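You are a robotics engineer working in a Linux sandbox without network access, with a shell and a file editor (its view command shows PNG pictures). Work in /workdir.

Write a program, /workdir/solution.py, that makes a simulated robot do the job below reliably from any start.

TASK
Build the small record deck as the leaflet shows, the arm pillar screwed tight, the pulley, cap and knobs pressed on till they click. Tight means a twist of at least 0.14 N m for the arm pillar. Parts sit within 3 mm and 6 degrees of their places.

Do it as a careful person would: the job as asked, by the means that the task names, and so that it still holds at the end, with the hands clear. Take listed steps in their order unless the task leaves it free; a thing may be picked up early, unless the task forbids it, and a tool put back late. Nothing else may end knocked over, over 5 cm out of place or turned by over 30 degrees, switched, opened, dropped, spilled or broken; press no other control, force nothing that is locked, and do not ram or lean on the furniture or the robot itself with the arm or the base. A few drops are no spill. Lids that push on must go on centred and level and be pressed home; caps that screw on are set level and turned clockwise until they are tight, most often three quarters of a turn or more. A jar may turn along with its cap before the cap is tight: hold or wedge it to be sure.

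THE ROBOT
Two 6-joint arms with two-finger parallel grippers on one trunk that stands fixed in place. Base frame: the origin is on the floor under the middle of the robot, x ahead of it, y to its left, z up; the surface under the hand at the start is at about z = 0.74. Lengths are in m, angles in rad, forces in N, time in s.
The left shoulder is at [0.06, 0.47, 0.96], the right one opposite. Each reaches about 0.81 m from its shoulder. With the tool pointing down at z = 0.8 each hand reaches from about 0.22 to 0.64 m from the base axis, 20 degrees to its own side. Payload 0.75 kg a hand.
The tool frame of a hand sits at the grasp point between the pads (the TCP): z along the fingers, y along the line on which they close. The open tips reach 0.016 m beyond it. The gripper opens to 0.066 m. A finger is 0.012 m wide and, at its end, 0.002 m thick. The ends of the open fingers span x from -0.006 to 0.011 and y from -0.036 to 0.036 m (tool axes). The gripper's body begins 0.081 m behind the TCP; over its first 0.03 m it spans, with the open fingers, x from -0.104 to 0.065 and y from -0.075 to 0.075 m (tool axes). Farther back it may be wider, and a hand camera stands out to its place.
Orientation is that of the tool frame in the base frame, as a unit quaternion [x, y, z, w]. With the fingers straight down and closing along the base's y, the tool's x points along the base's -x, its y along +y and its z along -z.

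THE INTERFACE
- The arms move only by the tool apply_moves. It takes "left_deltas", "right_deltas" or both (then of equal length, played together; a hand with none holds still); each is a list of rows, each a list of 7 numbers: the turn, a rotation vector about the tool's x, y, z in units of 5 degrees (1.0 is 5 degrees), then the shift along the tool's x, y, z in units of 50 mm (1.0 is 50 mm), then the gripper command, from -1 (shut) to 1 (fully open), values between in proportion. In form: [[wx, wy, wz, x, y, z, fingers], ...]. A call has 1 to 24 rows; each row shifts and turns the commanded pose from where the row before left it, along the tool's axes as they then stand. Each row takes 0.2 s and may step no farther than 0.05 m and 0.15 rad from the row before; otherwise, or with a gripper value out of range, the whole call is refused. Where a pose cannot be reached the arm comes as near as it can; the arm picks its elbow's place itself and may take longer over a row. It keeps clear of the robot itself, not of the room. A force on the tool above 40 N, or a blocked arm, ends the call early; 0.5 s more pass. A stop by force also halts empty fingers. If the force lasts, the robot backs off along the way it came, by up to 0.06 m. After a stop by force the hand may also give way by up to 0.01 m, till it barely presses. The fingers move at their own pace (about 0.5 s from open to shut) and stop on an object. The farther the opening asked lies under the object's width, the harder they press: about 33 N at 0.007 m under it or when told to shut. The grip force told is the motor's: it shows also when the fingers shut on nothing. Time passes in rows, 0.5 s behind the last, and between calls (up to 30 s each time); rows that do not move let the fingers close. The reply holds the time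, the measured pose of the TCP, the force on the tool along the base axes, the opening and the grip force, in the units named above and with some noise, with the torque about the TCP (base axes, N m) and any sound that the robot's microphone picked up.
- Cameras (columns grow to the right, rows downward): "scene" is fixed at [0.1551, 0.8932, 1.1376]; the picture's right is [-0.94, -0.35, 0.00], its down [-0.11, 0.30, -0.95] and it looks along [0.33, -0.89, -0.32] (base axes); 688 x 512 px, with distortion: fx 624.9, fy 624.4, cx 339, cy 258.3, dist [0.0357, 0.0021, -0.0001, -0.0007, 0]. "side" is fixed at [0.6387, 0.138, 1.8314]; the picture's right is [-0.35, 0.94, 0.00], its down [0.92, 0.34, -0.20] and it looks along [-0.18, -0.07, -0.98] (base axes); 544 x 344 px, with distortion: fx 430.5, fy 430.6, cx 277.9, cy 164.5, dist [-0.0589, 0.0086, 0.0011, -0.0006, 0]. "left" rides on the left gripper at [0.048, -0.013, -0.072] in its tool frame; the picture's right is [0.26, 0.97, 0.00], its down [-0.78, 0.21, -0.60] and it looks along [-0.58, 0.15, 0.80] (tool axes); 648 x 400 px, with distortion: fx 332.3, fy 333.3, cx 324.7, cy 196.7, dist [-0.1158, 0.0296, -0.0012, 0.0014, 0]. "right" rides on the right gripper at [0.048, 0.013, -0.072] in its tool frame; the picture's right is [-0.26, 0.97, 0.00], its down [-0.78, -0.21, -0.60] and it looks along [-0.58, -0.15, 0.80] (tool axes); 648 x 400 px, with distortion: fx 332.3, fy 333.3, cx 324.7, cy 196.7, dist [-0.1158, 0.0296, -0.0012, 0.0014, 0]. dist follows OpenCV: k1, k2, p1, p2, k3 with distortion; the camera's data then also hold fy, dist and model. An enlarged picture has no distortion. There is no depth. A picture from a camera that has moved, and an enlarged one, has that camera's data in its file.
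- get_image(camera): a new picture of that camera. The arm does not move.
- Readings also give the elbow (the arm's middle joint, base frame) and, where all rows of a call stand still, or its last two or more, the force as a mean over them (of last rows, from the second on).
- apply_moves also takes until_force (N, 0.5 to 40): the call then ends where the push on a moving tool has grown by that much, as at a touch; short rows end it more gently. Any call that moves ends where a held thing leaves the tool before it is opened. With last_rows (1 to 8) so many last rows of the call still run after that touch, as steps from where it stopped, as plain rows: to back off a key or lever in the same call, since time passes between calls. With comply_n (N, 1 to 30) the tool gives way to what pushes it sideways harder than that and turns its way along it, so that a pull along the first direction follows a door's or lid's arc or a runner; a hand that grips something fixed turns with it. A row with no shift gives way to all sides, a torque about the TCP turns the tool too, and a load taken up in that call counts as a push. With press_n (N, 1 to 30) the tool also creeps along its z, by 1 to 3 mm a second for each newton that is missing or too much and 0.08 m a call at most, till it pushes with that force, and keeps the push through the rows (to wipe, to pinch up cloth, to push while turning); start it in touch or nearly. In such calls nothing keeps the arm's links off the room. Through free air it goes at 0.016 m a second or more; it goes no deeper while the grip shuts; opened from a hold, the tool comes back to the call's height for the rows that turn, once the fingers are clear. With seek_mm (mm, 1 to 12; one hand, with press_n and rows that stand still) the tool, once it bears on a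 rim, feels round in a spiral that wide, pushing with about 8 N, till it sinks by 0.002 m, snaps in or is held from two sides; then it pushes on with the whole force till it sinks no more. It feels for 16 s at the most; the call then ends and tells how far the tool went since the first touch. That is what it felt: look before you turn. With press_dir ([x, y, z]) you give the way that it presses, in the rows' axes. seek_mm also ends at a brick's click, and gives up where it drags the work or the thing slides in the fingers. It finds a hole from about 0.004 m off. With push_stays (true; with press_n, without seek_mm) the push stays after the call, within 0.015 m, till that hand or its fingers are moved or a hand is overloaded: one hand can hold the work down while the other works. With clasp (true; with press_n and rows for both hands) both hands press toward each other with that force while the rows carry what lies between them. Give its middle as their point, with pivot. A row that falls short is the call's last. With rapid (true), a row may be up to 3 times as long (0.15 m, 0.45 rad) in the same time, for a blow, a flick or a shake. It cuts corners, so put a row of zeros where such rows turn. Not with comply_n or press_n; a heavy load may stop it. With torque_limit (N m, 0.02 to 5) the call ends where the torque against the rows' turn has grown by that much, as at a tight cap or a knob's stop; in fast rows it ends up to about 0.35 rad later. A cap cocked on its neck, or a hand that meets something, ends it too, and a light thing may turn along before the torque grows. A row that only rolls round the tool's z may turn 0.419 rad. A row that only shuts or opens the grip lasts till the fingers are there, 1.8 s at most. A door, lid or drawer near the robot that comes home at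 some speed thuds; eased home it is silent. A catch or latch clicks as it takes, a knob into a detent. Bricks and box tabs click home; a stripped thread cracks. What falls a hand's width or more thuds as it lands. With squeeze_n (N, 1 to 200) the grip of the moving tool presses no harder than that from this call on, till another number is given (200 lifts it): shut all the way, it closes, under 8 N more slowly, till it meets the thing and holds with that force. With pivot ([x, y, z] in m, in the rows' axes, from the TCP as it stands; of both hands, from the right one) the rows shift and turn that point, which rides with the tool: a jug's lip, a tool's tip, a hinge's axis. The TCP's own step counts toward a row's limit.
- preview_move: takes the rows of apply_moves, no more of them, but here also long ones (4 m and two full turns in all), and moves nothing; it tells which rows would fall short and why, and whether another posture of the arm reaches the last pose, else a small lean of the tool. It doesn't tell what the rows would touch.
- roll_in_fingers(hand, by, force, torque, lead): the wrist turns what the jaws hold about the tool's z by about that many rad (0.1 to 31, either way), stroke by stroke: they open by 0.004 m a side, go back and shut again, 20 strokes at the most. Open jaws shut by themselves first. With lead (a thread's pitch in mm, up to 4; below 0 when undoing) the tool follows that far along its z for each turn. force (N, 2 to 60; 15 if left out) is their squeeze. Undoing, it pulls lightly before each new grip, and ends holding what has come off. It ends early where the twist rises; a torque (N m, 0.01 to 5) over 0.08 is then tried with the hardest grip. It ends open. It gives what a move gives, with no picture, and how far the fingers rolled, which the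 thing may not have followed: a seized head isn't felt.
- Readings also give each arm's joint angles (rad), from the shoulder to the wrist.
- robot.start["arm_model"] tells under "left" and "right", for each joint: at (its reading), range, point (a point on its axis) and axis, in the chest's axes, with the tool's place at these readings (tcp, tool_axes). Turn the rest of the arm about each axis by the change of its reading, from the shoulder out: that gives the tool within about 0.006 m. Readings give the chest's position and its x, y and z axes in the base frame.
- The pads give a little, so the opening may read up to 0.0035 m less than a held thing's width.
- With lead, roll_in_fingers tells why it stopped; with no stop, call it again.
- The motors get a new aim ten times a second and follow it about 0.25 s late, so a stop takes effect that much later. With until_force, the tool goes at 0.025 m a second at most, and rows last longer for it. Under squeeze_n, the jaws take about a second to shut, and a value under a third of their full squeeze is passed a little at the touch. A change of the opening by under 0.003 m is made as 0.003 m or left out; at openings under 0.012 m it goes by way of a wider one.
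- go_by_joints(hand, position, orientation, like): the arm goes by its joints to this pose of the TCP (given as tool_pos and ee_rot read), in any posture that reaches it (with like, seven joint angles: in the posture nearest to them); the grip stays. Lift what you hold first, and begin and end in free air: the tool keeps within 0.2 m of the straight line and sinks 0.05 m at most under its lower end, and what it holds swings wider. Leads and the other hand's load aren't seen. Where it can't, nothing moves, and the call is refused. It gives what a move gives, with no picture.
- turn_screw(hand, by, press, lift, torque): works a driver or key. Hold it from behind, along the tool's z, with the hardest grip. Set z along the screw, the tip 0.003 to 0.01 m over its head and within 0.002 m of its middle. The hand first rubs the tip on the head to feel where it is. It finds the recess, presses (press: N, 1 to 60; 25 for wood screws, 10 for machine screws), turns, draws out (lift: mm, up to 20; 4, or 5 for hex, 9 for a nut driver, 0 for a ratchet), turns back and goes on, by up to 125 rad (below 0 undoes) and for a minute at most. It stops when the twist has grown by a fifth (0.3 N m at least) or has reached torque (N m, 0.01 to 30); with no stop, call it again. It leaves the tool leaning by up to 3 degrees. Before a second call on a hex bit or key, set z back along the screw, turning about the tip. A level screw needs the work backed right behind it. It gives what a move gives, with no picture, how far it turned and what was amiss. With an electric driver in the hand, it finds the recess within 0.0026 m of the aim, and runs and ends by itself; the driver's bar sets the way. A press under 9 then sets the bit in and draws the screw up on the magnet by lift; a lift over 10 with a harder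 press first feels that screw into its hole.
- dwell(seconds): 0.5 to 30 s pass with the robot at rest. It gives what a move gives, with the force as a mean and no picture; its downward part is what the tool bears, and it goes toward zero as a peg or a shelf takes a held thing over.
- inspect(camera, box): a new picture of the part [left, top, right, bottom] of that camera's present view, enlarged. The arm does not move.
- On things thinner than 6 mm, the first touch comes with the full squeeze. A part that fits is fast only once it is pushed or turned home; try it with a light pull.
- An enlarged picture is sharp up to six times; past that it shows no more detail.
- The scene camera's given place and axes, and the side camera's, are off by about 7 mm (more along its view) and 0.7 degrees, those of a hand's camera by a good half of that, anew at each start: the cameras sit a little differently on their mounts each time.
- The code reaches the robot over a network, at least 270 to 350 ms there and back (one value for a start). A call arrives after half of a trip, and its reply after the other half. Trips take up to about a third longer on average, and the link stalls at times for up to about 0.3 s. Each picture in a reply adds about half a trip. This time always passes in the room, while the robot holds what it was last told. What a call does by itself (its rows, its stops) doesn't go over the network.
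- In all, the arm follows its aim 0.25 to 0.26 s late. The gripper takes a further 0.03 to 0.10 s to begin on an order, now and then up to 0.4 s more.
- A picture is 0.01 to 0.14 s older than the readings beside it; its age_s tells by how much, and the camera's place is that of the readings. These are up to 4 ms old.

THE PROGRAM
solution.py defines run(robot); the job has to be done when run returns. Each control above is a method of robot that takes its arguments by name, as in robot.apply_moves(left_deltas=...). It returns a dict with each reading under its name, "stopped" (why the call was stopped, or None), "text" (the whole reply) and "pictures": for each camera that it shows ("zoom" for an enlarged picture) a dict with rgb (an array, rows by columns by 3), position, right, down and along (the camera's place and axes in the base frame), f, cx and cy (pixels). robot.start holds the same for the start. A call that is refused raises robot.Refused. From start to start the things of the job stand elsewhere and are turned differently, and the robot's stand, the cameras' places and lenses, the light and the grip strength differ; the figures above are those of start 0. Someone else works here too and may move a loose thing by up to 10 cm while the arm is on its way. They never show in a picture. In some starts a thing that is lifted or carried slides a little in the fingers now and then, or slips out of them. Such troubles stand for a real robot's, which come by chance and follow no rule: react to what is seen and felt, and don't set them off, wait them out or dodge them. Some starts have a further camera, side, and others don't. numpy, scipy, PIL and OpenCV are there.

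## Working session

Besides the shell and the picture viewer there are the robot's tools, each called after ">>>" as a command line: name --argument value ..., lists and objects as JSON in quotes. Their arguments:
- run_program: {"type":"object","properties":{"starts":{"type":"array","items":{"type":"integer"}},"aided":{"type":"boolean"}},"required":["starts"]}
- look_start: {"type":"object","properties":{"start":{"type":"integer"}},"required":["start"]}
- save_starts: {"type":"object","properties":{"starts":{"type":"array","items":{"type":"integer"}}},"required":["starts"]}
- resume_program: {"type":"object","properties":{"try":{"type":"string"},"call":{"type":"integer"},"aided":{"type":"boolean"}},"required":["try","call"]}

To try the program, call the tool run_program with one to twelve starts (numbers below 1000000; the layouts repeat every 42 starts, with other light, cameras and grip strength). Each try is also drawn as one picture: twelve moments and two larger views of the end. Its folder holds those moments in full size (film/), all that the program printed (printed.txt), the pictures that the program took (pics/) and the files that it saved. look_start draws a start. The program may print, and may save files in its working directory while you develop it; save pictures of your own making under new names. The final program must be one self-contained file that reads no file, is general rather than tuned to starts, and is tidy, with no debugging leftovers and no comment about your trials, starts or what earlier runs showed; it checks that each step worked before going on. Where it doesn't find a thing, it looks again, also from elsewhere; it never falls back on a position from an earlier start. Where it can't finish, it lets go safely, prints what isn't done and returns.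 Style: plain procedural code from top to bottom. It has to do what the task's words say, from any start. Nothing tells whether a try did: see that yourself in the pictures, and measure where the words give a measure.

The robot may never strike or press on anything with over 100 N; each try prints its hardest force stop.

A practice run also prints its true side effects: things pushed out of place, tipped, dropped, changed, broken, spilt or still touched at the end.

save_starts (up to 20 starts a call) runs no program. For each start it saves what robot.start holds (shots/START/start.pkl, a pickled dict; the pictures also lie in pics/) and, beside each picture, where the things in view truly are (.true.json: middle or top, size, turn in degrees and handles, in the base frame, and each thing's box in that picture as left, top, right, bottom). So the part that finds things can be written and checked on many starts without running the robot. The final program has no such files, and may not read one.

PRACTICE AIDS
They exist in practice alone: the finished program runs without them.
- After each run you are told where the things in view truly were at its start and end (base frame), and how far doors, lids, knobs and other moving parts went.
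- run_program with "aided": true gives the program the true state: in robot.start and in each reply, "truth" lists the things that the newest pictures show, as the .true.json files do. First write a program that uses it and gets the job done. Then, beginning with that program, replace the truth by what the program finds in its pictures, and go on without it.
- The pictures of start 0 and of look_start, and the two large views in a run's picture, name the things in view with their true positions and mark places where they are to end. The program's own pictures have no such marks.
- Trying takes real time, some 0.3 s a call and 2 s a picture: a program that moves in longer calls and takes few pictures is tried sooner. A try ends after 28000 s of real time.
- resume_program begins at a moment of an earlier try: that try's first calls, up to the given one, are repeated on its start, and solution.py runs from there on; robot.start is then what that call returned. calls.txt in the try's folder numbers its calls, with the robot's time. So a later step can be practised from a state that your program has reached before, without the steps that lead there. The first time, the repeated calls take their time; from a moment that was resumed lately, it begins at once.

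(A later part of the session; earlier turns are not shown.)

```bash
cd /workdir; cat src/a_geometry.py src/b_shapes.py src/c_vision.py
```

```text
"""Builds the small record deck with two arms.

Every part is found and measured by fitting its edges to the hand cameras' pictures.
Poses are 4 x 4 matrices; lengths are in metres unless a name says mm.
"""
from types import SimpleNamespace

import cv2
import numpy as np
from scipy.spatial import ConvexHull
from scipy.spatial.transform import Rotation

# ---------------------------------------------------------------- geometry

MM = 0.001
DEG = np.pi / 180
EX, EY, EZ = np.eye(3)


def unit(v):
    v = np.asarray(v, float)
    return v / np.maximum(np.linalg.norm(v, axis=-1, keepdims=True), 1e-12)


def norm(v):
    return float(np.linalg.norm(v))


def wrap(angle):
    return (angle + np.pi) % (2 * np.pi) - np.pi


def rot(vector):
    return cv2.Rodrigues(np.array(vector, float))[0]


def rotvec(R):
    return Rotation.from_matrix(R).as_rotvec()


def angle_between(a, b):
    return float(np.arccos(np.clip(unit(a) @ unit(b), -1, 1)))


def swing(a, b):
    """The smallest rotation that takes direction a to direction b."""
    axis = np.cross(a, b)
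    if norm(axis) < 1e-9:
        axis = np.cross(a, (0.6, 0.48, 0.64))
    return rot(unit(axis) * angle_between(a, b))


def frame(p=(0, 0, 0), R=None):
    T = np.eye(4)
    T[:3, 3] = p
    if R is not None:
        T[:3, :3] = R
    return T


def inv(T):
    return frame(-T[:3, :3].T @ T[:3, 3], T[:3, :3].T)


def carry(T, points):
    return np.asarray(points) @ T[:3, :3].T + T[:3, 3]


def shifted(T, shift):
    return frame(T[:3, 3] + shift, T[:3, :3])


def nudged(T, twist):
    return frame(T[:3, 3] + twist[:3], rot(twist[3:]) @ T[:3, :3])


def twist_between(A, B):
    """The shift and turn, in the outer frame's axes, that take pose A to pose B."""
    return np.r_[B[:3, 3] - A[:3, 3], rotvec(B[:3, :3] @ A[:3, :3].T)]


def heading(v):
    return float(np.arctan2(v[1], v[0]))


# ---------------------------------------------------------------- shapes
# A shape holds convex solids (for hiding and for clearance) and points on its edges. An edge point is a row of:
# place, step to the next point, the normals of the two faces that meet there, and the edge's number.
# The measures of the pieces are in millimetres.

def line(a, b, normal_a, normal_b, tag=0):
    n = max(2, int(norm(b - a) / (0.5 * MM)))
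    rest = np.r_[(b - a) / n, normal_a, normal_b, tag]
    return np.c_[a + np.outer((np.arange(n) + 0.5) / n, b - a), np.tile(rest, (n, 1))]


def circle(centre, axis, radius, face_a, face_b):
    """A round edge; each face's normal is given as (outward, along the axis)."""
    n = max(16, int(2 * np.pi * radius / (0.5 * MM)))
    a = np.arange(n) * 2 * np.pi / n
    out = np.c_[np.cos(a), np.sin(a), 0 * a] @ swing(EZ, axis).T
    normals = [unit(f[0] * out + f[1] * axis) for f in (face_a, face_b)]
    return np.c_[centre + radius * out, np.cross(axis, out) * 2 * np.pi * radius / n, *normals, 0 * a]


def piece(edges=(), solids=(), barrels=(), patches=()):
    return SimpleNamespace(edges=list(edges), solids=list(solids), barrels=list(barrels), patches=list(patches))


def convex(normals, offsets, corners, radius=0, axis=None):
    centre = (corners.min(0) + corners.max(0)) / 2
    return SimpleNamespace(normals=np.array(normals), offsets=np.array(offsets), corners=corners, centre=centre,
                           bound=np.linalg.norm(corners - centre, axis=1).max(), radius=radius, axis=axis)


def cylinder(radius, low, high, colour, bevel=(0, 0), at=(0, 0, 0), axis=EZ, middle=None):
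    r, low, high, at = radius * MM, low * MM, high * MM, np.array(at) * MM
    edges = []
    for end, cut, way in ((low, bevel[0] * MM, -1), (high, bevel[1] * MM, 1)):
        if cut:
            edges.append(circle(at + axis * (end - way * cut), axis, r, (1, 0), (1, way)))
        edges.append(circle(at + axis * end, axis, r - cut, (1, way if cut else 0), (0, way)))
    a = np.arange(16) * np.pi / 8
    rim = r * np.c_[np.cos(a), np.sin(a), 0 * a] @ swing(EZ, axis).T
    solid = convex([axis, -axis], [at @ axis + high, -at @ axis - low],
                   np.r_[at + rim + axis * low, at + rim + axis * high], r, axis)
    patches = [(at + out + axis * height, out / r, colour) for out in rim
               for height in np.arange(low + 3 * MM, high - 2.5 * MM, max(4 * MM, (high - low) / 6))]
    for share, shade in ((1 - 3 * MM / r, colour), (0.5, middle or colour))[:(radius > 5.5) + (radius > 12)]:
        patches += [(at + out * share + axis * end, axis * way, shade) for out in rim for end, way in ((low, -1), (high, 1))]
    barrel = (at + axis * (low + bevel[0] * MM), axis, high - low - sum(bevel) * MM, r)
    return piece(edges, [solid], [barrel] if barrel[2] > 1.5 * MM else [], patches)


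def block(low, high, colour):
    low, high = np.array(low) * MM, np.array(high) * MM
    edges = []
    for i in range(3):
        j, k = (i + 1) % 3, (i + 2) % 3
        for side_j, side_k in ((-1, -1), (-1, 1), (1, -1), (1, 1)):
            a = low.copy()
            a[j], a[k] = (high if side_j > 0 else low)[j], (high if side_k > 0 else low)[k]
            edges.append(line(a, a + np.eye(3)[i] * (high - low)[i], side_j * np.eye(3)[j], side_k * np.eye(3)[k]))
    corners = np.array([[x, y, z] for x in (low[0], high[0]) for y in (low[1], high[1]) for z in (low[2], high[2])])
    middle, normals = (low + high) / 2, np.r_[np.eye(3), -np.eye(3)]
    patches = [(middle + (corner - middle) * (0.45 + 0.55 * np.abs(normal)), normal, colour)
               for normal in normals for corner in corners if (corner - middle) @ normal > 0]
    return piece(edges, [convex(normals, np.r_[high, -low], corners)], patches=patches)


def hull(corners):
    corners = np.array(corners, float) * MM
    faces = np.unique(ConvexHull(corners).equations.round(7), axis=0)
    return piece(solids=[convex(faces[:, :3], -faces[:, 3], corners)])


def ring(radius, height, way=1, at=(0, 0, 0), axis=EZ):
    """A round mark or the rim of a hole on a face that looks along the axis (way 1) or against it (-1)."""
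    return piece([circle((np.array(at) + axis * height) * MM, axis, radius * MM, (0, way), (0, way))])


def outline(corners, normal):
    """A straight-sided mark or the rim of a hole on a face."""
    corners = np.array(corners) * MM
    return piece([line(a, b, normal, normal) for a, b in zip(corners, np.roll(corners, -1, 0))])


def shape_of(*pieces):
    edges = [e for p in pieces for e in p.edges]
    edges = [np.c_[e[:, :12], np.full(len(e), i)] for i, e in enumerate(edges)]
    barrels = [b + (len(edges) + i,) for i, b in enumerate(b for p in pieces for b in p.barrels)]
    solids = [s for p in pieces for s in p.solids]
    patches = [np.array(column) for column in zip(*[patch for p in pieces for patch in p.patches])]
    return SimpleNamespace(edges=np.vstack(edges) if edges else np.zeros((0, 13)), barrels=barrels, solids=solids,
                           patches=patches,
                           corners=np.vstack([s.corners for s in solids] or [np.zeros(3)]))


# The plinth's frame: the middle of its top, x to the right and y to the back as seen from the knobs' side.
BEARING, IDLER_POST, MOTOR_SHAFT = (-25, 8, 0), (-66, 48.2, 0), (-75.5, 21.8, 0)
STUD, SOCKET, KNOB_SHAFTS = (105, 55, 0), (105, -20, 0), ((-117, -75, 0), (56, -80, 0))
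PLINTH_TOP = 36 * MM

SHAPES = {
    "plinth": shape_of(
        block((-139.5, -99.5, -28.7), (139.5, 99.5, 0), "wood"),
        ring(10.9, 0.3, at=BEARING), ring(5.1, 0.3, at=BEARING),
        cylinder(7, 0, 3, "metal", at=IDLER_POST), cylinder(3, 3, 16, "metal", (0, 1), IDLER_POST),
        ring(9, 1, at=MOTOR_SHAFT), cylinder(2, 1, 11, "metal", (0, 0.8), MOTOR_SHAFT),
        cylinder(4, 0, 14, "metal", (0, 1), STUD),
        outline(np.array(SOCKET) + [(-5.3, -3.7, 0), (5.3, -3.7, 0), (5.3, 3.7, 0), (-5.3, 3.7, 0)], EZ),
        *[cylinder(6, 0, 2, "metal", at=at) for at in KNOB_SHAFTS],
        *[cylinder(3, 2, 12, "metal", (0, 1), at) for at in KNOB_SHAFTS]),
    "idler": shape_of(cylinder(20, 0, 12, "red", middle="metal"),
                      ring(14.6, 12), ring(4.3, 12), ring(14.6, 0, -1), ring(4.3, 0, -1)),
    "pulley": shape_of(cylinder(7, 0, 15, "brass", (0, 1)), ring(3.3, 0, -1)),
    "spindle": shape_of(cylinder(5, 0, 24, "metal", (1, 0)), cylinder(14, 24, 42, "metal"),
                        cylinder(3.5, 42, 70, "metal", (0, 1))),
    "platter": shape_of(cylinder(85, 0, 20, "metal"), cylinder(83, 20, 22, "cork"), cylinder(18.5, 22, 34, "metal"),
                        ring(3.7, 34)),
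    "rest": shape_of(block((-4.5, -3, 0), (4.5, 3, 10), "cream"), block((-9, -6, 10), (9, 6, 40), "cream"),
                     block((-9, -6, 40), (-5, 6, 50), "cream"), block((5, -6, 40), (9, 6, 50), "cream")),
    "pillar": shape_of(cylinder(13, 0, 24, "black"), cylinder(4, 24, 49, "metal", (0, 1.2)), ring(5, 0, -1)),
    "arm": shape_of(cylinder(11, 0, 16, "metal"), ring(4.2, 16),
                    cylinder(3.6, -101, -10, "metal", at=(0, 0, 8), axis=EY),
                    block((-2.5, -114, 5.5), (2.5, -101, 10.5), "metal"),
                    cylinder(5.5, 10, 16.5, "metal", at=(0, 0, 8), axis=EY),
                    cylinder(3.5, 16.5, 40, "metal", (0, 1), (0, 0, 8), EY)),
    "cap": shape_of(cylinder(9.5, 0, 14, "orange", (0, 1.5)), ring(5, 0, -1)),
    "headshell": shape_of(block((-8, -15, 7), (8, 15, 21), "black"), block((-6, -13, 0), (6, 9, 7), "red"),
                          outline([(-3, 15, 11), (3, 15, 11), (3, 15, 17), (-3, 15, 17)], EY)),
    "counterweight": shape_of(cylinder(12, -9, 9, "metal"), ring(5.3, 9), ring(5.3, -9, -1)),
    "weight": shape_of(cylinder(20, 0, 16, "brass", (0, 2)), ring(5, 0, -1)),
    "knob": shape_of(cylinder(11, 0, 16, "cream", (0, 1.5)), ring(4, 0, -1)),
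}

# The board's frame: the middle of its top, with the plinth's axes as both are laid out.
BOARD_THICKNESS = 10 * MM
BOARD = shape_of(block((-390, -160, -10), (390, 160, 0), "green"))
HOLDERS = shape_of(block((183, -4, 0), (206, 4, 22), "green"), cylinder(11, 0, 12, "green", at=(194.5, 75, 0)),
                   block((251, 8, 0), (256, 32, 4), "green"), block((274, 8, 0), (279, 32, 4), "green"),
                   block((321, -57, 0), (350, -33, 10), "green"), cylinder(10.5, 0, 22, "green", at=(-340, -110, 0)))

# The gripper, in the tool frame. A finger's sections are (z, x from, x to, y from, y to), y from its pad outward.
FINGER_TIP = np.array([3.7, 0, 16]) * MM
FINGER_SECTIONS = ((16, -1.5, 9, 0.3, 1.5), (-20, -13.6, 19.7, 3.4, 16.5), (-42, -22, 28, 5, 23), (-81, -16, 20, 6, 26))
GRIPPER_BODY = shape_of(
    block((-24, -75, -108), (26, 75, -81), "black"), block((-26, -26, -230), (26, 26, -108), "black"),
    hull([(x, y, z) for x, z in ((24, -81), (42, -72), (57, -65), (69, -82), (52, -97), (24, -97)) for y in (-28, 28)]),
    hull([(x, y, z) for x, z in ((-24, -108), (-97, -98), (-110, -118), (-70, -150), (-24, -145)) for y in (-26, 26)]))


def fingers(gap):
    pieces = []
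    for side in (-1, 1):
        sections = [[(x, side * (gap / MM / 2 + y), s[0]) for x in s[1:3] for y in s[3:5]] for s in FINGER_SECTIONS]
        pieces += [hull(a + b) for a, b in zip(sections, sections[1:])]
    return shape_of(*pieces)


def finger_edges(gap):
    """The edges of the open fingers that the hand's own camera sees."""
    heel, fork = (-1.51, 0.3, 15.9), (2.54, 1.9, -2.41)
    ends = [(heel, (8.96, 0.3, 15.9)), (heel, (-13.56, 3.43, -20)), (fork, (-3.41, 3.43, -20)),
            (fork, (6.07, 3.43, -20)), ((8.96, 0.54, 15.9), (16.29, 15.74, -20))]
    return shape_of(piece([line(*[(np.array(p) * MM + EY * gap / 2) * (1, side, 1) for p in pair], EX, EX)
                           for side in (-1, 1) for pair in ends]))

# ---------------------------------------------------------------- pictures and edge fitting

def make_view(picture, pose=None):
    """A picture with its lens and its camera's pose (x right, y down, z along the view)."""
    if pose is None:
        pose = given_camera(picture)
    return SimpleNamespace(
        pose=pose, f=picture["f"], fy=picture.get("fy", picture["f"]), cx=picture["cx"], cy=picture["cy"],
        dist=np.array(picture.get("dist", np.zeros(5)), float), rgb=picture["rgb"], blockers=[],
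        levels=[picture["rgb"].astype(np.float32)], cache={})


def given_camera(picture):
    u, _, vt = np.linalg.svd(np.c_[picture["right"], picture["down"], picture["along"]])
    return frame(picture["position"], u @ vt)


def project(view, points):
    """Pixels and depths of points."""
    local = (np.atleast_2d(points) - view.pose[:3, 3]) @ view.pose[:3, :3]
    depth = np.maximum(local[:, 2], 1e-4)
    x, y = local[:, 0] / depth, local[:, 1] / depth
    k1, k2, p1, p2, _ = view.dist
    r2 = x * x + y * y
    bend = 1 + k1 * np.minimum(r2, 2.5) + k2 * np.minimum(r2, 2.5) ** 2
    u = view.f * (x * bend + 2 * p1 * x * y + p2 * (r2 + 2 * x * x)) + view.cx
    v = view.fy * (y * bend + p1 * (r2 + 2 * y * y) + 2 * p2 * x * y) + view.cy
    return np.c_[u, v], depth


def rays(view, pixels):
    lens = np.array([[view.f, 0, view.cx], [0, view.fy, view.cy], [0, 0, 1]])
    flat = cv2.undistortPoints(np.array(pixels, float).reshape(-1, 1, 2), lens, view.dist).reshape(-1, 2)
    return unit(np.c_[flat, np.ones(len(flat))] @ view.pose[:3, :3].T)


def on_level(view, pixels, height):
    """Where the pixels' rays meet a level plane."""
    ray, eye = rays(view, pixels), view.pose[:3, 3]
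    return eye + ray * ((height - eye[2]) / np.minimum(ray[:, 2], -1e-3))[:, None]


def in_picture(view, pixels, margin=2):
    rows, columns = view.rgb.shape[:2]
    return (pixels >= margin).all(1) & (pixels[:, 0] < columns - 1 - margin) & (pixels[:, 1] < rows - 1 - margin)


def level(view, n):
    while len(view.levels) <= n:
        view.levels.append(cv2.pyrDown(view.levels[-1]))
    return view.levels[n]


def sample(image, pixels):
    flat = np.ascontiguousarray(pixels.reshape(len(pixels), -1, 2), np.float32)
    values = cv2.remap(image, flat, None, cv2.INTER_LINEAR, borderMode=cv2.BORDER_REPLICATE)
    return values.reshape(pixels.shape[:-1] + image.shape[2:])


def hidden(solids, points, eye, slack=0.15 * MM):
    """Which points the solids hide from the eye; all in the solids' own frame."""
    way = eye - points
    blocked = np.zeros(len(points), bool)
    for solid in solids:
        offset = solid.centre - points
        along = np.clip((offset * way).sum(1) / (way * way).sum(1), 0, 1)
        near = np.flatnonzero((((offset - along[:, None] * way) ** 2).sum(1) < solid.bound ** 2) & ~blocked)
        if not len(near):
            continue
        p, d = points[near], way[near]
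        gap, rate = solid.offsets - slack - p @ solid.normals.T, d @ solid.normals.T
        t = gap / np.where(np.abs(rate) < 1e-12, 1e-12, rate)
        enter = np.where(rate <= -1e-12, t, 0).max(1).clip(0)
        leave = np.where(rate > -1e-12, t, 1).min(1).clip(None, 1)
        if solid.radius:
            p, d = p - solid.centre, d - np.outer(d @ solid.axis, solid.axis)
            p = p - np.outer(p @ solid.axis, solid.axis)
            a, b = (d * d).sum(1) + 1e-15, (p * d).sum(1)
            root = np.sqrt(np.maximum(b * b - a * ((p * p).sum(1) - (solid.radius - slack) ** 2), 0))
            enter, leave = np.maximum(enter, (-b - root) / a), np.minimum(leave, (-b + root) / a)
        blocked[near] = enter < leave
    return blocked


def unblocked(view, points):
    free = np.ones(len(points), bool)
    for shape, T in view.blockers:
        back = inv(T)
        free &= ~hidden(shape.solids, carry(back, points), carry(back, view.pose[:3, 3]))
    return free


def visible_edges(shape, T, view, spacing):
    """Points about `spacing` pixels apart on the edges that the view shows, with their normals in the picture."""
    eye = carry(inv(T), view.pose[:3, 3])
    edges = shape.edges
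    sight = unit(eye - edges[:, 0:3])
    edges = [edges[np.maximum((sight * edges[:, 6:9]).sum(1), (sight * edges[:, 9:12]).sum(1)) > 0.03]]
    for start, axis, length, radius, tag in shape.barrels:
        across = eye - start - axis * ((eye - start) @ axis)
        if norm(across) > 1.3 * radius:
            cosine, toward = radius / norm(across), unit(across)
            for side in (-1, 1):
                out = cosine * toward + side * np.sqrt(1 - cosine ** 2) * np.cross(axis, toward)
                edges.append(line(start + radius * out, start + radius * out + length * axis, out, out, tag))
    edges = np.vstack(edges)
    points = carry(T, edges[:, :3])
    pixels, depth = project(view, points)
    step = project(view, points + edges[:, 3:6] @ T[:3, :3].T)[0] - pixels
    length = np.linalg.norm(step, axis=1) * (in_picture(view, pixels) & (depth > 0.02))
    keep = np.flatnonzero(np.diff(np.floor(np.cumsum(np.minimum(length / spacing, 1))), prepend=0) > 0)
    keep = keep[~hidden(shape.solids, edges[keep, :3], eye)]
    keep = keep[unblocked(view, points[keep])]
    return edges[keep], pixels[keep], unit(step[keep])[:, ::-1] * (1, -1), depth[keep]


def edge_candidates(view, pixels, normals, reach):
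    """Offsets (pixels) and strengths (0 to 1) of the colour steps along each normal."""
    n = int(np.clip(np.ceil(np.log2(reach / 14)), 0, 4))
    scale = 2 ** n
    half = int(np.ceil(reach / scale / 0.7)) + 2
    offsets = np.arange(-half, half + 1) * 0.7
    lines = pixels[:, None] / scale + normals[:, None] * offsets[None, :, None]
    along = normals[:, None, ::-1] * (1, -1)
    profile = sum(sample(level(view, n), lines + k * along) for k in (-1.3, 0, 1.3)) / 3
    slope = profile[:, 2:] - profile[:, :-2]
    contrast = np.linalg.norm(slope, axis=2)
    relative = contrast / np.sqrt(profile[:, 1:-1].mean(2) + 25)
    before, here, after = contrast[:, :-2], contrast[:, 1:-1], contrast[:, 2:]
    peak = (here > before) & (here >= after)
    fraction = 0.5 * (before - after) / np.where(peak, before - 2 * here + after, -1)
    strength = relative[:, 1:-1] ** 2
    strength = strength / (strength + 1.0 + 0.05 * strength.max(1, keepdims=True))
    return (offsets[2:-2] + 0.7 * fraction * peak) * scale, strength * peak


def edge_terms(shape, T, view, reach, spacing):
    """Edge candidates of one view, in metres at the object, and how a twist of T moves the model's edges."""
    edges, pixels, normals, depth = visible_edges(shape, T, view, spacing)
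    if len(edges) < 3:
        return None
    size = depth / view.f
    offsets, strengths = edge_candidates(view, pixels, normals, max(reach / np.median(size), 2.5))
    points = carry(T, edges[:, :3])
    slopes = np.stack([((project(view, points + 1e-5 * e)[0] - pixels) * normals).sum(1) for e in np.eye(3)], 1)
    slopes *= size[:, None] / 1e-5
    return SimpleNamespace(offsets=offsets * size[:, None], strengths=strengths, size=size, edges=edges,
                           pixels=pixels, jacobian=np.c_[slopes, np.cross(points - T[:3, 3], slopes)])


def best_matches(term, predicted, width):
    """For each edge point: its likeliest offset, and how good that match is."""
    width = np.maximum(width, 0.8 * term.size)[:, None]
    merit = term.strengths * np.exp(-0.5 * ((term.offsets - predicted[:, None]) / width) ** 2)
    rows, best = np.arange(len(merit)), merit.argmax(1)
    return term.offsets[rows, best], merit[rows, best], width[:, 0]


def stiffness(shift, turn):
    """A prior's information matrix from its spreads along and about the frame's axes."""
    return np.diag(np.r_[np.ones(3) * shift, np.ones(3) * turn] ** -2.0)


def fit_pose(shape, T, views, prior, widths, anchor=None, spacing=4):
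    """Moves T so that the shape's edges meet those in the views, in rounds of narrowing widths."""
    anchor = T if anchor is None else anchor
    result = SimpleNamespace(pose=T, score=0.0, count=0, information=prior, terms=[])
    for width in widths:
        terms = [t for t in (edge_terms(shape, T, v, 2.5 * width, spacing) for v in views) if t]
        if not terms:
            return result
        twist, pull = np.zeros(6), twist_between(T, anchor)
        for narrow in (1, 0.8, 0.6):
            information, gradient, merits = prior.copy(), prior @ pull, []
            for term in terms:
                offsets, merit, used = best_matches(term, term.jacobian @ twist, width * narrow)
                weighted = term.jacobian * (merit / (4 * used ** 2 + (used / MM * used) ** 2 * 8))[:, None]
                information += weighted.T @ term.jacobian
                gradient += weighted.T @ offsets
                merits.append(merit)
            twist = np.linalg.solve(information, gradient)
        T = nudged(T, twist)
        merits = np.concatenate(merits)
        result = SimpleNamespace(pose=T, score=float(merits.mean()), count=len(merits),
                                 information=information, terms=terms)
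    return result


def edge_maps(view, n):
    """Edge strength of a pyramid level across eight directions, spread by about a pixel."""
    if ("edges", n) not in view.cache:
        image = cv2.GaussianBlur(level(view, n), (0, 0), 0.6)
        gx, gy = (cv2.Sobel(image, -1, dx, 1 - dx, scale=0.175) for dx in (1, 0))
        light = image.mean(2) + 25
        xx, xy, yy = ((a * b).sum(2) / light for a, b in ((gx, gx), (gx, gy), (gy, gy)))
        maps = []
        for a in np.arange(8) * np.pi / 8:
            across = np.cos(a) ** 2 * xx + np.sin(2 * a) * xy + np.sin(a) ** 2 * yy
            maps.append(np.pad(across * (across / (xx + yy + 1e-6)) ** 3 / (xx + yy + 2.0), 1))
        view.cache["edges", n] = np.array(maps, np.float32)
    return view.cache["edges", n]


def shift_search(shape, T, view, reach, grain, count=1):
    """The best poses among those that T takes as the camera pans; reach and grain are metres at the object."""
    eye = view.pose[:3, 3]
    edges, pixels, normals, depth = visible_edges(shape, T, view, 2)
    if len(edges) < 8:
        return []
    size = np.median(depth) / view.f
    n = int(np.clip(np.round(np.log2(grain / size)), 0, 4))
    pick = np.linspace(0, len(edges) - 1, min(len(edges), 260)).astype(int)
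    half = int(np.ceil(reach / size / 2 ** n))
    maps = edge_maps(view, n)
    bins = np.round(np.arctan2(normals[pick, 1], normals[pick, 0]) / (np.pi / 8)).astype(int) % 8
    spots, steps = np.round(pixels[pick] / 2 ** n).astype(int) + 1, np.arange(-half, half + 1)
    rows = np.clip(spots[:, 1, None] + steps, 0, maps.shape[1] - 1)
    columns = np.clip(spots[:, 0, None] + steps, 0, maps.shape[2] - 1)
    scores = maps[bins[:, None, None], rows[:, :, None], columns[:, None, :]].mean(0)
    peaks = np.argwhere(scores >= cv2.dilate(scores, np.ones((3, 3))))
    peaks = peaks[np.argsort(-scores[peaks[:, 0], peaks[:, 1]])[:count]]
    middle, found = pixels.mean(0), []
    for row, column in peaks:
        pan = swing(*rays(view, [middle, middle + (np.array([column, row]) - half) * 2 ** n]))
        found.append((float(scores[row, column]), frame(eye + pan @ (T[:3, 3] - eye), pan @ T[:3, :3])))
    return found
```

```bash
cd /workdir; cat src/d_arms.py src/e_room.py src/f_motion.py
```

```text
# ---------------------------------------------------------------- the arms' geometry and its errors
# Joint vectors are (waist, shoulder, elbow, forearm roll, wrist pitch, wrist roll), signed as the right arm reads them.

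SHOULDERS = {"left": np.array([0.06, 0.47, 0.96]), "right": np.array([0.06, -0.47, 0.96])}
JOINT_SIGNS = {"left": np.array([-1, 1, 1, -1, 1, -1]), "right": np.ones(6)}
UPPER_ARM, FOREARM, HAND = np.array([0.05955, 0, 0.3]), 0.3, 0.1998
TOOL_AXES = np.array([[0, 0, 1], [0, 1, 0], [-1, 0, 0]])
# Usable ranges: they leave out the stretched elbow and the straight wrist.
JOINT_LOW, JOINT_HIGH = np.array([-1.7, -1.2, 0.45, -2.4, 0.3, -2.9]), np.array([1.7, 1.17, 2.85, 2.4, 1.95, 2.9])

# The calibration holds, for each arm, six joint offsets, five joints' give under gravity and a twist of the tool;
# then the plinth's x, y, z and heading. These are the spreads before anything is seen.
ARM_SPREADS = np.r_[0.03, 0.015, 0.015, 0.06, 0.06, 0.08, [0.006] * 5, [1.5 * MM] * 3, [0.3 * DEG] * 3]
PLINTH_SPREADS = np.array([0.03, 0.03, 0.003, 0.2])
PLINTH_STATE = slice(2 * len(ARM_SPREADS), None)
TABLE_HEIGHT = 0.74

S = SimpleNamespace()  # All that is known of the robot and the job.


class Setback(Exception):
    """Something did not go as intended; the step is tried again."""


def chain(arm, q):
    """The tool's pose, and the joints' axes and points, at these joint angles."""
    waist = rot(EZ * q[0])
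    upper = waist @ rot(EY * q[1])
    fore = upper @ rot(EY * (q[2] - np.pi / 2))
    wrist = fore @ rot(EX * q[3]) @ rot(EY * q[4])
    elbow_at = arm.shoulder + upper @ UPPER_ARM
    wrist_at = elbow_at + fore[:, 0] * FOREARM
    tool = frame(wrist_at + wrist[:, 0] * HAND, wrist @ rot(EX * q[5]) @ TOOL_AXES)
    axes = np.array([EZ, waist[:, 1], waist[:, 1], fore[:, 0], wrist[:, 1], wrist[:, 0]])
    return tool, axes, np.array([arm.shoulder] * 2 + [elbow_at] + [wrist_at] * 3)


def joints_for(arm, T):
    """The joint angles for one tool pose or a stack of them; a pose too far away gives a stretched elbow."""
    wrist = T[..., :3, 3] - T[..., :3, 2] * HAND - arm.shoulder
    waist, out = np.arctan2(wrist[..., 1], wrist[..., 0]), np.hypot(wrist[..., 0], wrist[..., 1])
    span, upper = np.hypot(out, wrist[..., 2]), norm(UPPER_ARM)
    rise = np.arctan2(wrist[..., 2], out) + np.arccos(
        np.clip((upper ** 2 + span ** 2 - FOREARM ** 2) / (2 * upper * span), -1, 1))
    slope = np.arctan2(wrist[..., 2] - upper * np.sin(rise), out - upper * np.cos(rise))
    shoulder = np.arctan2(UPPER_ARM[2], UPPER_ARM[0]) - rise
    along = np.stack([np.cos(waist) * np.cos(slope), np.sin(waist) * np.cos(slope), np.sin(slope)], -1)
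    across = np.stack([-np.sin(waist), np.cos(waist), 0 * waist], -1)
    M = np.stack([along, across, np.cross(along, across)], -2) @ T[..., :3, :3] @ TOOL_AXES.T
    return np.stack([waist, shoulder, np.pi / 2 - slope - shoulder, np.arctan2(M[..., 1, 0], -M[..., 2, 0]),
                     np.arccos(np.clip(M[..., 0, 0], -1, 1)), np.arctan2(M[..., 0, 1], M[..., 0, 2])], -1)


def joints_at(arm, T, near):
    """Sharpens coarsely read joint angles with a pose that was read beside them."""
    tool, axes, points = chain(arm, near)
    weights = np.r_[[1 / (0.05 * MM)] * 3, [1 / 0.001] * 3]
    slopes = np.c_[np.cross(axes, tool[:3, 3] - points), axes].T * weights[:, None]
    return near + np.linalg.solve(slopes.T @ slopes + np.eye(6) / 0.001 ** 2,
                                  slopes.T @ (twist_between(tool, T) * weights))


def gravity_levers(arm, q):
    """The load of gravity on each joint but the waist, as a share of the usual."""
    tool, axes, points = chain(arm, q)
    lever = carry(tool, (-0.015, 0, -0.11)) - points
    return (lever[:, 0] * axes[:, 1] - lever[:, 1] * axes[:, 0])[1:] / (0.4, 0.3, 0.06, 0.06, 0.015)


def joint_errors(arm, q, calibration):
    own = calibration[arm.state]
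    return own[:6] + np.r_[0, own[6:11] * gravity_levers(arm, q)]


def tool_error(arm, calibration):
    return nudged(np.eye(4), calibration[arm.state][11:])


def true_tool(arm, q=None, calibration=None):
    """Where the tool really is when the joints read q."""
    q = arm.q if q is None else q
    calibration = S.calibration if calibration is None else calibration
    return chain(arm, q + joint_errors(arm, q, calibration))[0] @ tool_error(arm, calibration)


def reading_for(arm, T):
    """What the joints must read for the tool really to be at T."""
    q = joints_for(arm, T @ inv(tool_error(arm, S.calibration)))
    return q - joint_errors(arm, q - S.calibration[arm.state][:6], S.calibration)


def within_reach(arm, T, margin=0.0):
    q = joints_for(arm, T) - S.calibration[arm.state][:6]
    return ((q > JOINT_LOW + margin) & (q < JOINT_HIGH - margin)).all(-1)


def plinth_pose(calibration=None):
    x, y, z, turn = (S.calibration if calibration is None else calibration)[PLINTH_STATE]
    return frame((x, y, z), rot(EZ * turn))


# ---------------------------------------------------------------- free space
# The room is a map of heights on a millimetre grid, in a tight and a roomy version.

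MAP_CORNER, MAP_SIZE = np.array([-0.1, -0.9]), (1100, 1800)


def cells(points):
    return np.round((points[..., :2] - MAP_CORNER) / MM).astype(np.int32)


def raise_ground(ground, corners):
    spots = cv2.convexHull(np.ascontiguousarray(cells(corners)[:, ::-1]))[:, 0]
    low, high = np.clip(spots.min(0), 0, None), np.clip(spots.max(0) + 1, 0, None)
    patch = ground[low[1]:high[1], low[0]:high[0]]
    if patch.size:
        np.maximum(patch, cv2.fillConvexPoly(np.zeros_like(patch), spots - low, float(corners[:, 2].max())), out=patch)


def bodies(without=()):
    """The shapes and poses of all that is known to stand on the table."""
    fixed = [] if S.board is None else [(BOARD, S.board), (HOLDERS, S.board), (SHAPES["plinth"], plinth_pose())]
    return fixed + [(part.shape, pose_of(part)) for part in S.parts
                    if part.pose is not None and not any(part is other for other in without)]


def pose_of(part):
    """A mounted part's pose is kept in the plinth's frame."""
    return plinth_pose() @ part.pose if part.mounted else part.pose


def ground_map(things):
    """Heights of the table, the robot's stand, the leaflet behind the board and the given things."""
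    ground = np.full(MAP_SIZE, TABLE_HEIGHT, np.float32)
    raise_ground(ground, np.array([(x, y, 0.85) for x in (-0.1, 0.185) for y in (-0.9, 0.9)]))
    for shoulder in SHOULDERS.values():
        raise_ground(ground, shoulder + np.array([(x, y, 0.04) for x in (-0.1, 0.1) for y in (-0.1, 0.1)]))
    if S.board is None:
        raise_ground(ground, np.array([(x, y, 0.85) for x in (0.2, 0.8) for y in (-0.7, 0.7)]))
    board = frame((0.44, 0, TABLE_HEIGHT + BOARD_THICKNESS), rot(EZ * -np.pi / 2)) if S.board is None else S.board
    for back in np.arange(0, 0.16, 0.008):
        raise_ground(ground, carry(board, [(x, y, 1.8 * back) for x in (-0.3, 0.3) for y in (0.195 + back, 0.6)]))
    for shape, T in things:
        for solid in shape.solids:
            raise_ground(ground, carry(T, solid.corners))
    discs = [cv2.getStructuringElement(cv2.MORPH_ELLIPSE, (n, n)) for n in (5, 17)]
    return np.array([cv2.dilate(ground, discs[0]), cv2.dilate(ground, discs[1]) + 4 * MM])


def skin(shape, spacing):
    """Points on the surfaces of a shape's solids, about `spacing` apart."""
    points = []
    for solid in shape.solids:
        for a, b, c in solid.corners[ConvexHull(solid.corners).simplices]:
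            n = int(max(norm(a - b), norm(b - c), norm(c - a)) / spacing * 1.5) + 1
            i, j = np.triu_indices(n + 1)
            points.append(a + np.outer(j / n, b - a) + np.outer(i / n, c - b))
    points = np.vstack(points)
    points = points[np.argsort(-np.linalg.norm(points - points.mean(0), axis=1))]
    return points[np.unique(np.round(points / spacing), axis=0, return_index=True)[1]]


BODY_SKIN = skin(GRIPPER_BODY, 14 * MM)
FINGER_SKIN = np.r_[[p for p in skin(fingers(0), 3.5 * MM) if p[2] > -12 * MM],
                    [p for p in skin(fingers(0), 9 * MM) if p[2] <= -12 * MM]]


def hand_points(gap):
    """Points on the gripper, and for each the map that it is held against: the tight one near the finger tips."""
    points = np.r_[FINGER_SKIN + np.outer(np.sign(FINGER_SKIN[:, 1]), EY * gap / 2), BODY_SKIN]
    return points, (points[:, 2] < -25 * MM).astype(int)


def clearance(ground, T, points, maps):
    """The least height of the points over the ground, for one pose or a stack of them."""
    placed = points @ np.swapaxes(T[..., :3, :3], -1, -2) + T[..., None, :3, 3]
    spots = np.clip(cells(placed), 0, np.array(MAP_SIZE) - 1)
    return (placed[..., 2] - ground[maps, spots[..., 0], spots[..., 1]]).min(-1)


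# ---------------------------------------------------------------- moving
# Friction keeps each joint anywhere in a band round its command. An arm's `lag` is how far each joint reads
# above its command while it turns upward; turning downward it reads a band's width higher.

FRICTION_BAND = np.array([5, 40, 12, 4, 6, 5]) * 0.001
USUAL_LAG = np.array([-2.5, 8, -3, -2, -3, -2.5]) * 0.001
FULL_GAP = 0.066
PARKED = np.array([0, -0.45, 1.75, 0, 1.5, 0])


def take_reading(reading):
    S.reading = reading
    for arm in S.arms:
        arm.q = joints_at(arm, read_tool(arm), np.delete(reading[arm.name + "_joint angles"], 2) * JOINT_SIGNS[arm.name])
        arm.gap = reading[arm.name + "_finger_gap"]
    return reading


def read_tool(arm):
    return frame(S.reading[arm.name + "_tool_pos"], Rotation.from_quat(S.reading[arm.name + "_ee_rot"]).as_matrix())


def forget_command(arm):
    arm.lag = USUAL_LAG.copy()
    arm.aim = arm.q - arm.lag - FRICTION_BAND / 2


def send_rows(arm, rows, **options):
    rows = [[float(value) for value in row] + [float(2 * arm.opening / FULL_GAP - 1)] for row in rows]
    return take_reading(S.robot.apply_moves(**{arm.name + "_deltas": rows}, **options))


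def interrupted():
    return bool(S.reading["stopped"]) or "out of reach" in S.reading["text"]


def command(arm, aims, **options):
    """Commands these joint angles, a row each; false if the call was cut short."""
    rows = []
    for aim in aims:
        step = inv(chain(arm, arm.aim)[0]) @ chain(arm, aim)[0]
        parts = int(max(norm(step[:3, 3]) / 0.045, norm(rotvec(step[:3, :3])) / 0.14)) + 1
        poses = [chain(arm, q)[0] for q in np.linspace(arm.aim, aim, parts + 1)]
        steps = [inv(a) @ b for a, b in zip(poses, poses[1:])]
        rows += [np.r_[rotvec(s[:3, :3]) / (5 * DEG), s[:3, 3] / 0.05] for s in steps]
        arm.aim = aim
    for first in range(0, len(rows), 24):
        send_rows(arm, rows[first:first + 24], **options)
        if interrupted():
            forget_command(arm)
            return False
    return True


def learn_lag(arm, way, gain):
    """Updates the lag of the joints that have just turned this way (1, -1 or 0 for each)."""
    strain = arm.q - arm.aim
    edge = strain - FRICTION_BAND * (way < 0)
    arm.lag = np.clip(arm.lag + gain * (way != 0) * (edge - arm.lag), strain - FRICTION_BAND, strain)


def follow(arm, path, free=True, **options):
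    """Leads the joints through these readings, taking up the friction band wherever one turns back."""
    start = arm.q
    lag, aims, last = np.clip(start - arm.aim, arm.lag, arm.lag + FRICTION_BAND), [], start
    way = np.zeros(6)
    for q in path:
        moving = np.abs(q - last) > 0.0004
        way, last = np.where(moving, np.sign(q - last), way), np.where(moving, q, last)
        aims.append(q - np.where(way > 0, arm.lag, np.where(way < 0, arm.lag + FRICTION_BAND, lag)))
    if not command(arm, aims, **options):
        return False
    if free:
        learn_lag(arm, way * (np.abs(path - start).max(0) > 0.002), 0.85)
    return True


def paced(arm, path, stride):
    """The path cut into rows of about this length, with shorter ones at both ends."""
    poses = [chain(arm, q)[0] for q in path]
    steps = [twist_between(a, b) for a, b in zip(poses, poses[1:])]
    run = np.r_[0, np.cumsum([max(norm(s[:3]), 0.25 * norm(s[3:])) + 1e-9 for s in steps])]
    count = int(run[-1] / stride) + 1
    strides = np.r_[0.4, np.ones(count), 0.4, 0.12, 0.04] if run[-1] > 2 * MM else np.ones(1)
    marks = np.cumsum(strides) / strides.sum() * run[-1]
    return np.array([np.interp(marks, run, joint) for joint in np.transpose(path)]).T


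def straight_path(arm, T):
    here = true_tool(arm)
    step = twist_between(here, T)
    return [arm.q] + [reading_for(arm, nudged(here, step * share)) for share in np.linspace(0, 1, 9)[1:]]


def glide(arm, T, stride=0.012, free=True, **options):
    """Takes the tool to T on a straight line; false if the call was cut short."""
    path = np.array(straight_path(arm, T))
    if ((path[-1] < JOINT_LOW - 0.12) | (path[-1] > JOINT_HIGH + 0.06)).any() or np.abs(np.diff(path, axis=0)).max() > 0.5:
        raise Setback("a pose is out of the arm's reach")
    return follow(arm, paced(arm, path, stride), free, **options)


CUBE = np.stack(np.meshgrid(*[np.linspace(-1, 1, 21)] * 3), -1).reshape(-1, 3)


def nudge(arm, point, shift, way, free=True, **options):
    """Shifts a point that rides with the tool by a few millimetres, most exactly across `way`.

    Small turns are followed unevenly, so the command is only shifted: as far as it takes with the joints' friction."""
    tool, axes, points = chain(arm, arm.q)
    per_shift = np.linalg.inv(np.c_[np.cross(axes, tool[:3, 3] - points), axes].T)[:, :3]
    lever, weights = np.cross(axes, carry(tool, point) - points), np.eye(3) - 0.7 * np.outer(way, way)
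    best = shift
    for span in (6 * MM, 0.7 * MM):
        tries = best + span * CUBE
        strain = arm.q - arm.aim - tries @ per_shift.T
        turns = np.clip(strain, arm.lag, arm.lag + FRICTION_BAND) - strain
        pick = ((((turns @ lever - shift) @ weights) ** 2).sum(1) + 0.01 * ((tries - shift) ** 2).sum(1)).argmin()
        best, turn = tries[pick], turns[pick]
    aimed = chain(arm, arm.aim)[0]
    arm.aim = joints_for(arm, shifted(aimed, best))
    send_rows(arm, [np.r_[0, 0, 0, best @ aimed[:3, :3] / 0.1]] * 2, **options)
    if interrupted():
        forget_command(arm)
        return False
    if free:
        learn_lag(arm, np.sign(turn) * (np.abs(turn) > 0.0005), 0.5)
    return True


def settle(arm, T, point=(0, 0, 0), way=-EZ, tolerance=0.7 * MM):
    """Brings the tool, which is nearly at T, so near that the point is within the tolerance across `way`."""
    for _ in range(7):
        miss = carry(T, point) - carry(true_tool(arm), point)
        across = miss - way * (miss @ way)
        if norm(across) < tolerance and abs(miss @ way) < 2.5 * tolerance:
            return
        if not (nudge(arm, point, miss - 0.2 * across, way) if norm(miss) < 4 * MM else glide(arm, T)):
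            raise Setback("the arm was stopped")


def set_fingers(arm, opening):
    arm.opening = float(np.clip(opening, 0, FULL_GAP))
    send_rows(arm, np.zeros((2, 6)))


def travel(arm, goal):
    """Swings the joints to these readings, in an arch high enough to clear everything."""
    points = hand_points(max(arm.gap, arm.opening))[0]
    if arm.held:
        points = np.r_[points, carry(arm.grasp, skin(arm.held.shape, 8 * MM))]
    ground = ground_map(bodies())
    share = np.linspace(0, 1, 61)[:, None]
    arch = np.minimum(1, 7 * np.minimum(share, 1 - share)) * np.array([0, -1, 0, 0, 0, 0])
    across = np.clip(1.2 * share - 0.1, 0, 1)
    best = None
    for height in np.arange(0, 0.65, 0.05):
        path = arm.q + (across if height else share) * (goal - arm.q) + height * arch
        free = clearance(ground, np.array([true_tool(arm, q) for q in path]), points, 1)
        lack = (np.minimum(0.015, min(free[0], free[-1]) - 0.004) - free).max()
        if best is None or lack < best[0]:
            best = (lack, path)
        if lack <= 0:
            break
    if not follow(arm, paced(arm, best[1], 0.022 if arm.held else 0.032)):
        raise Setback("the arm was stopped on its way")


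def park(arm):
    if np.abs(arm.q - PARKED).max() > 0.1:
        travel(arm, PARKED)


def go(arm, T):
    """Takes the tool to T through free space, with the other arm out of the way."""
    for other in S.arms:
        if other is not arm:
            park(other)
    travel(arm, reading_for(arm, T))
```

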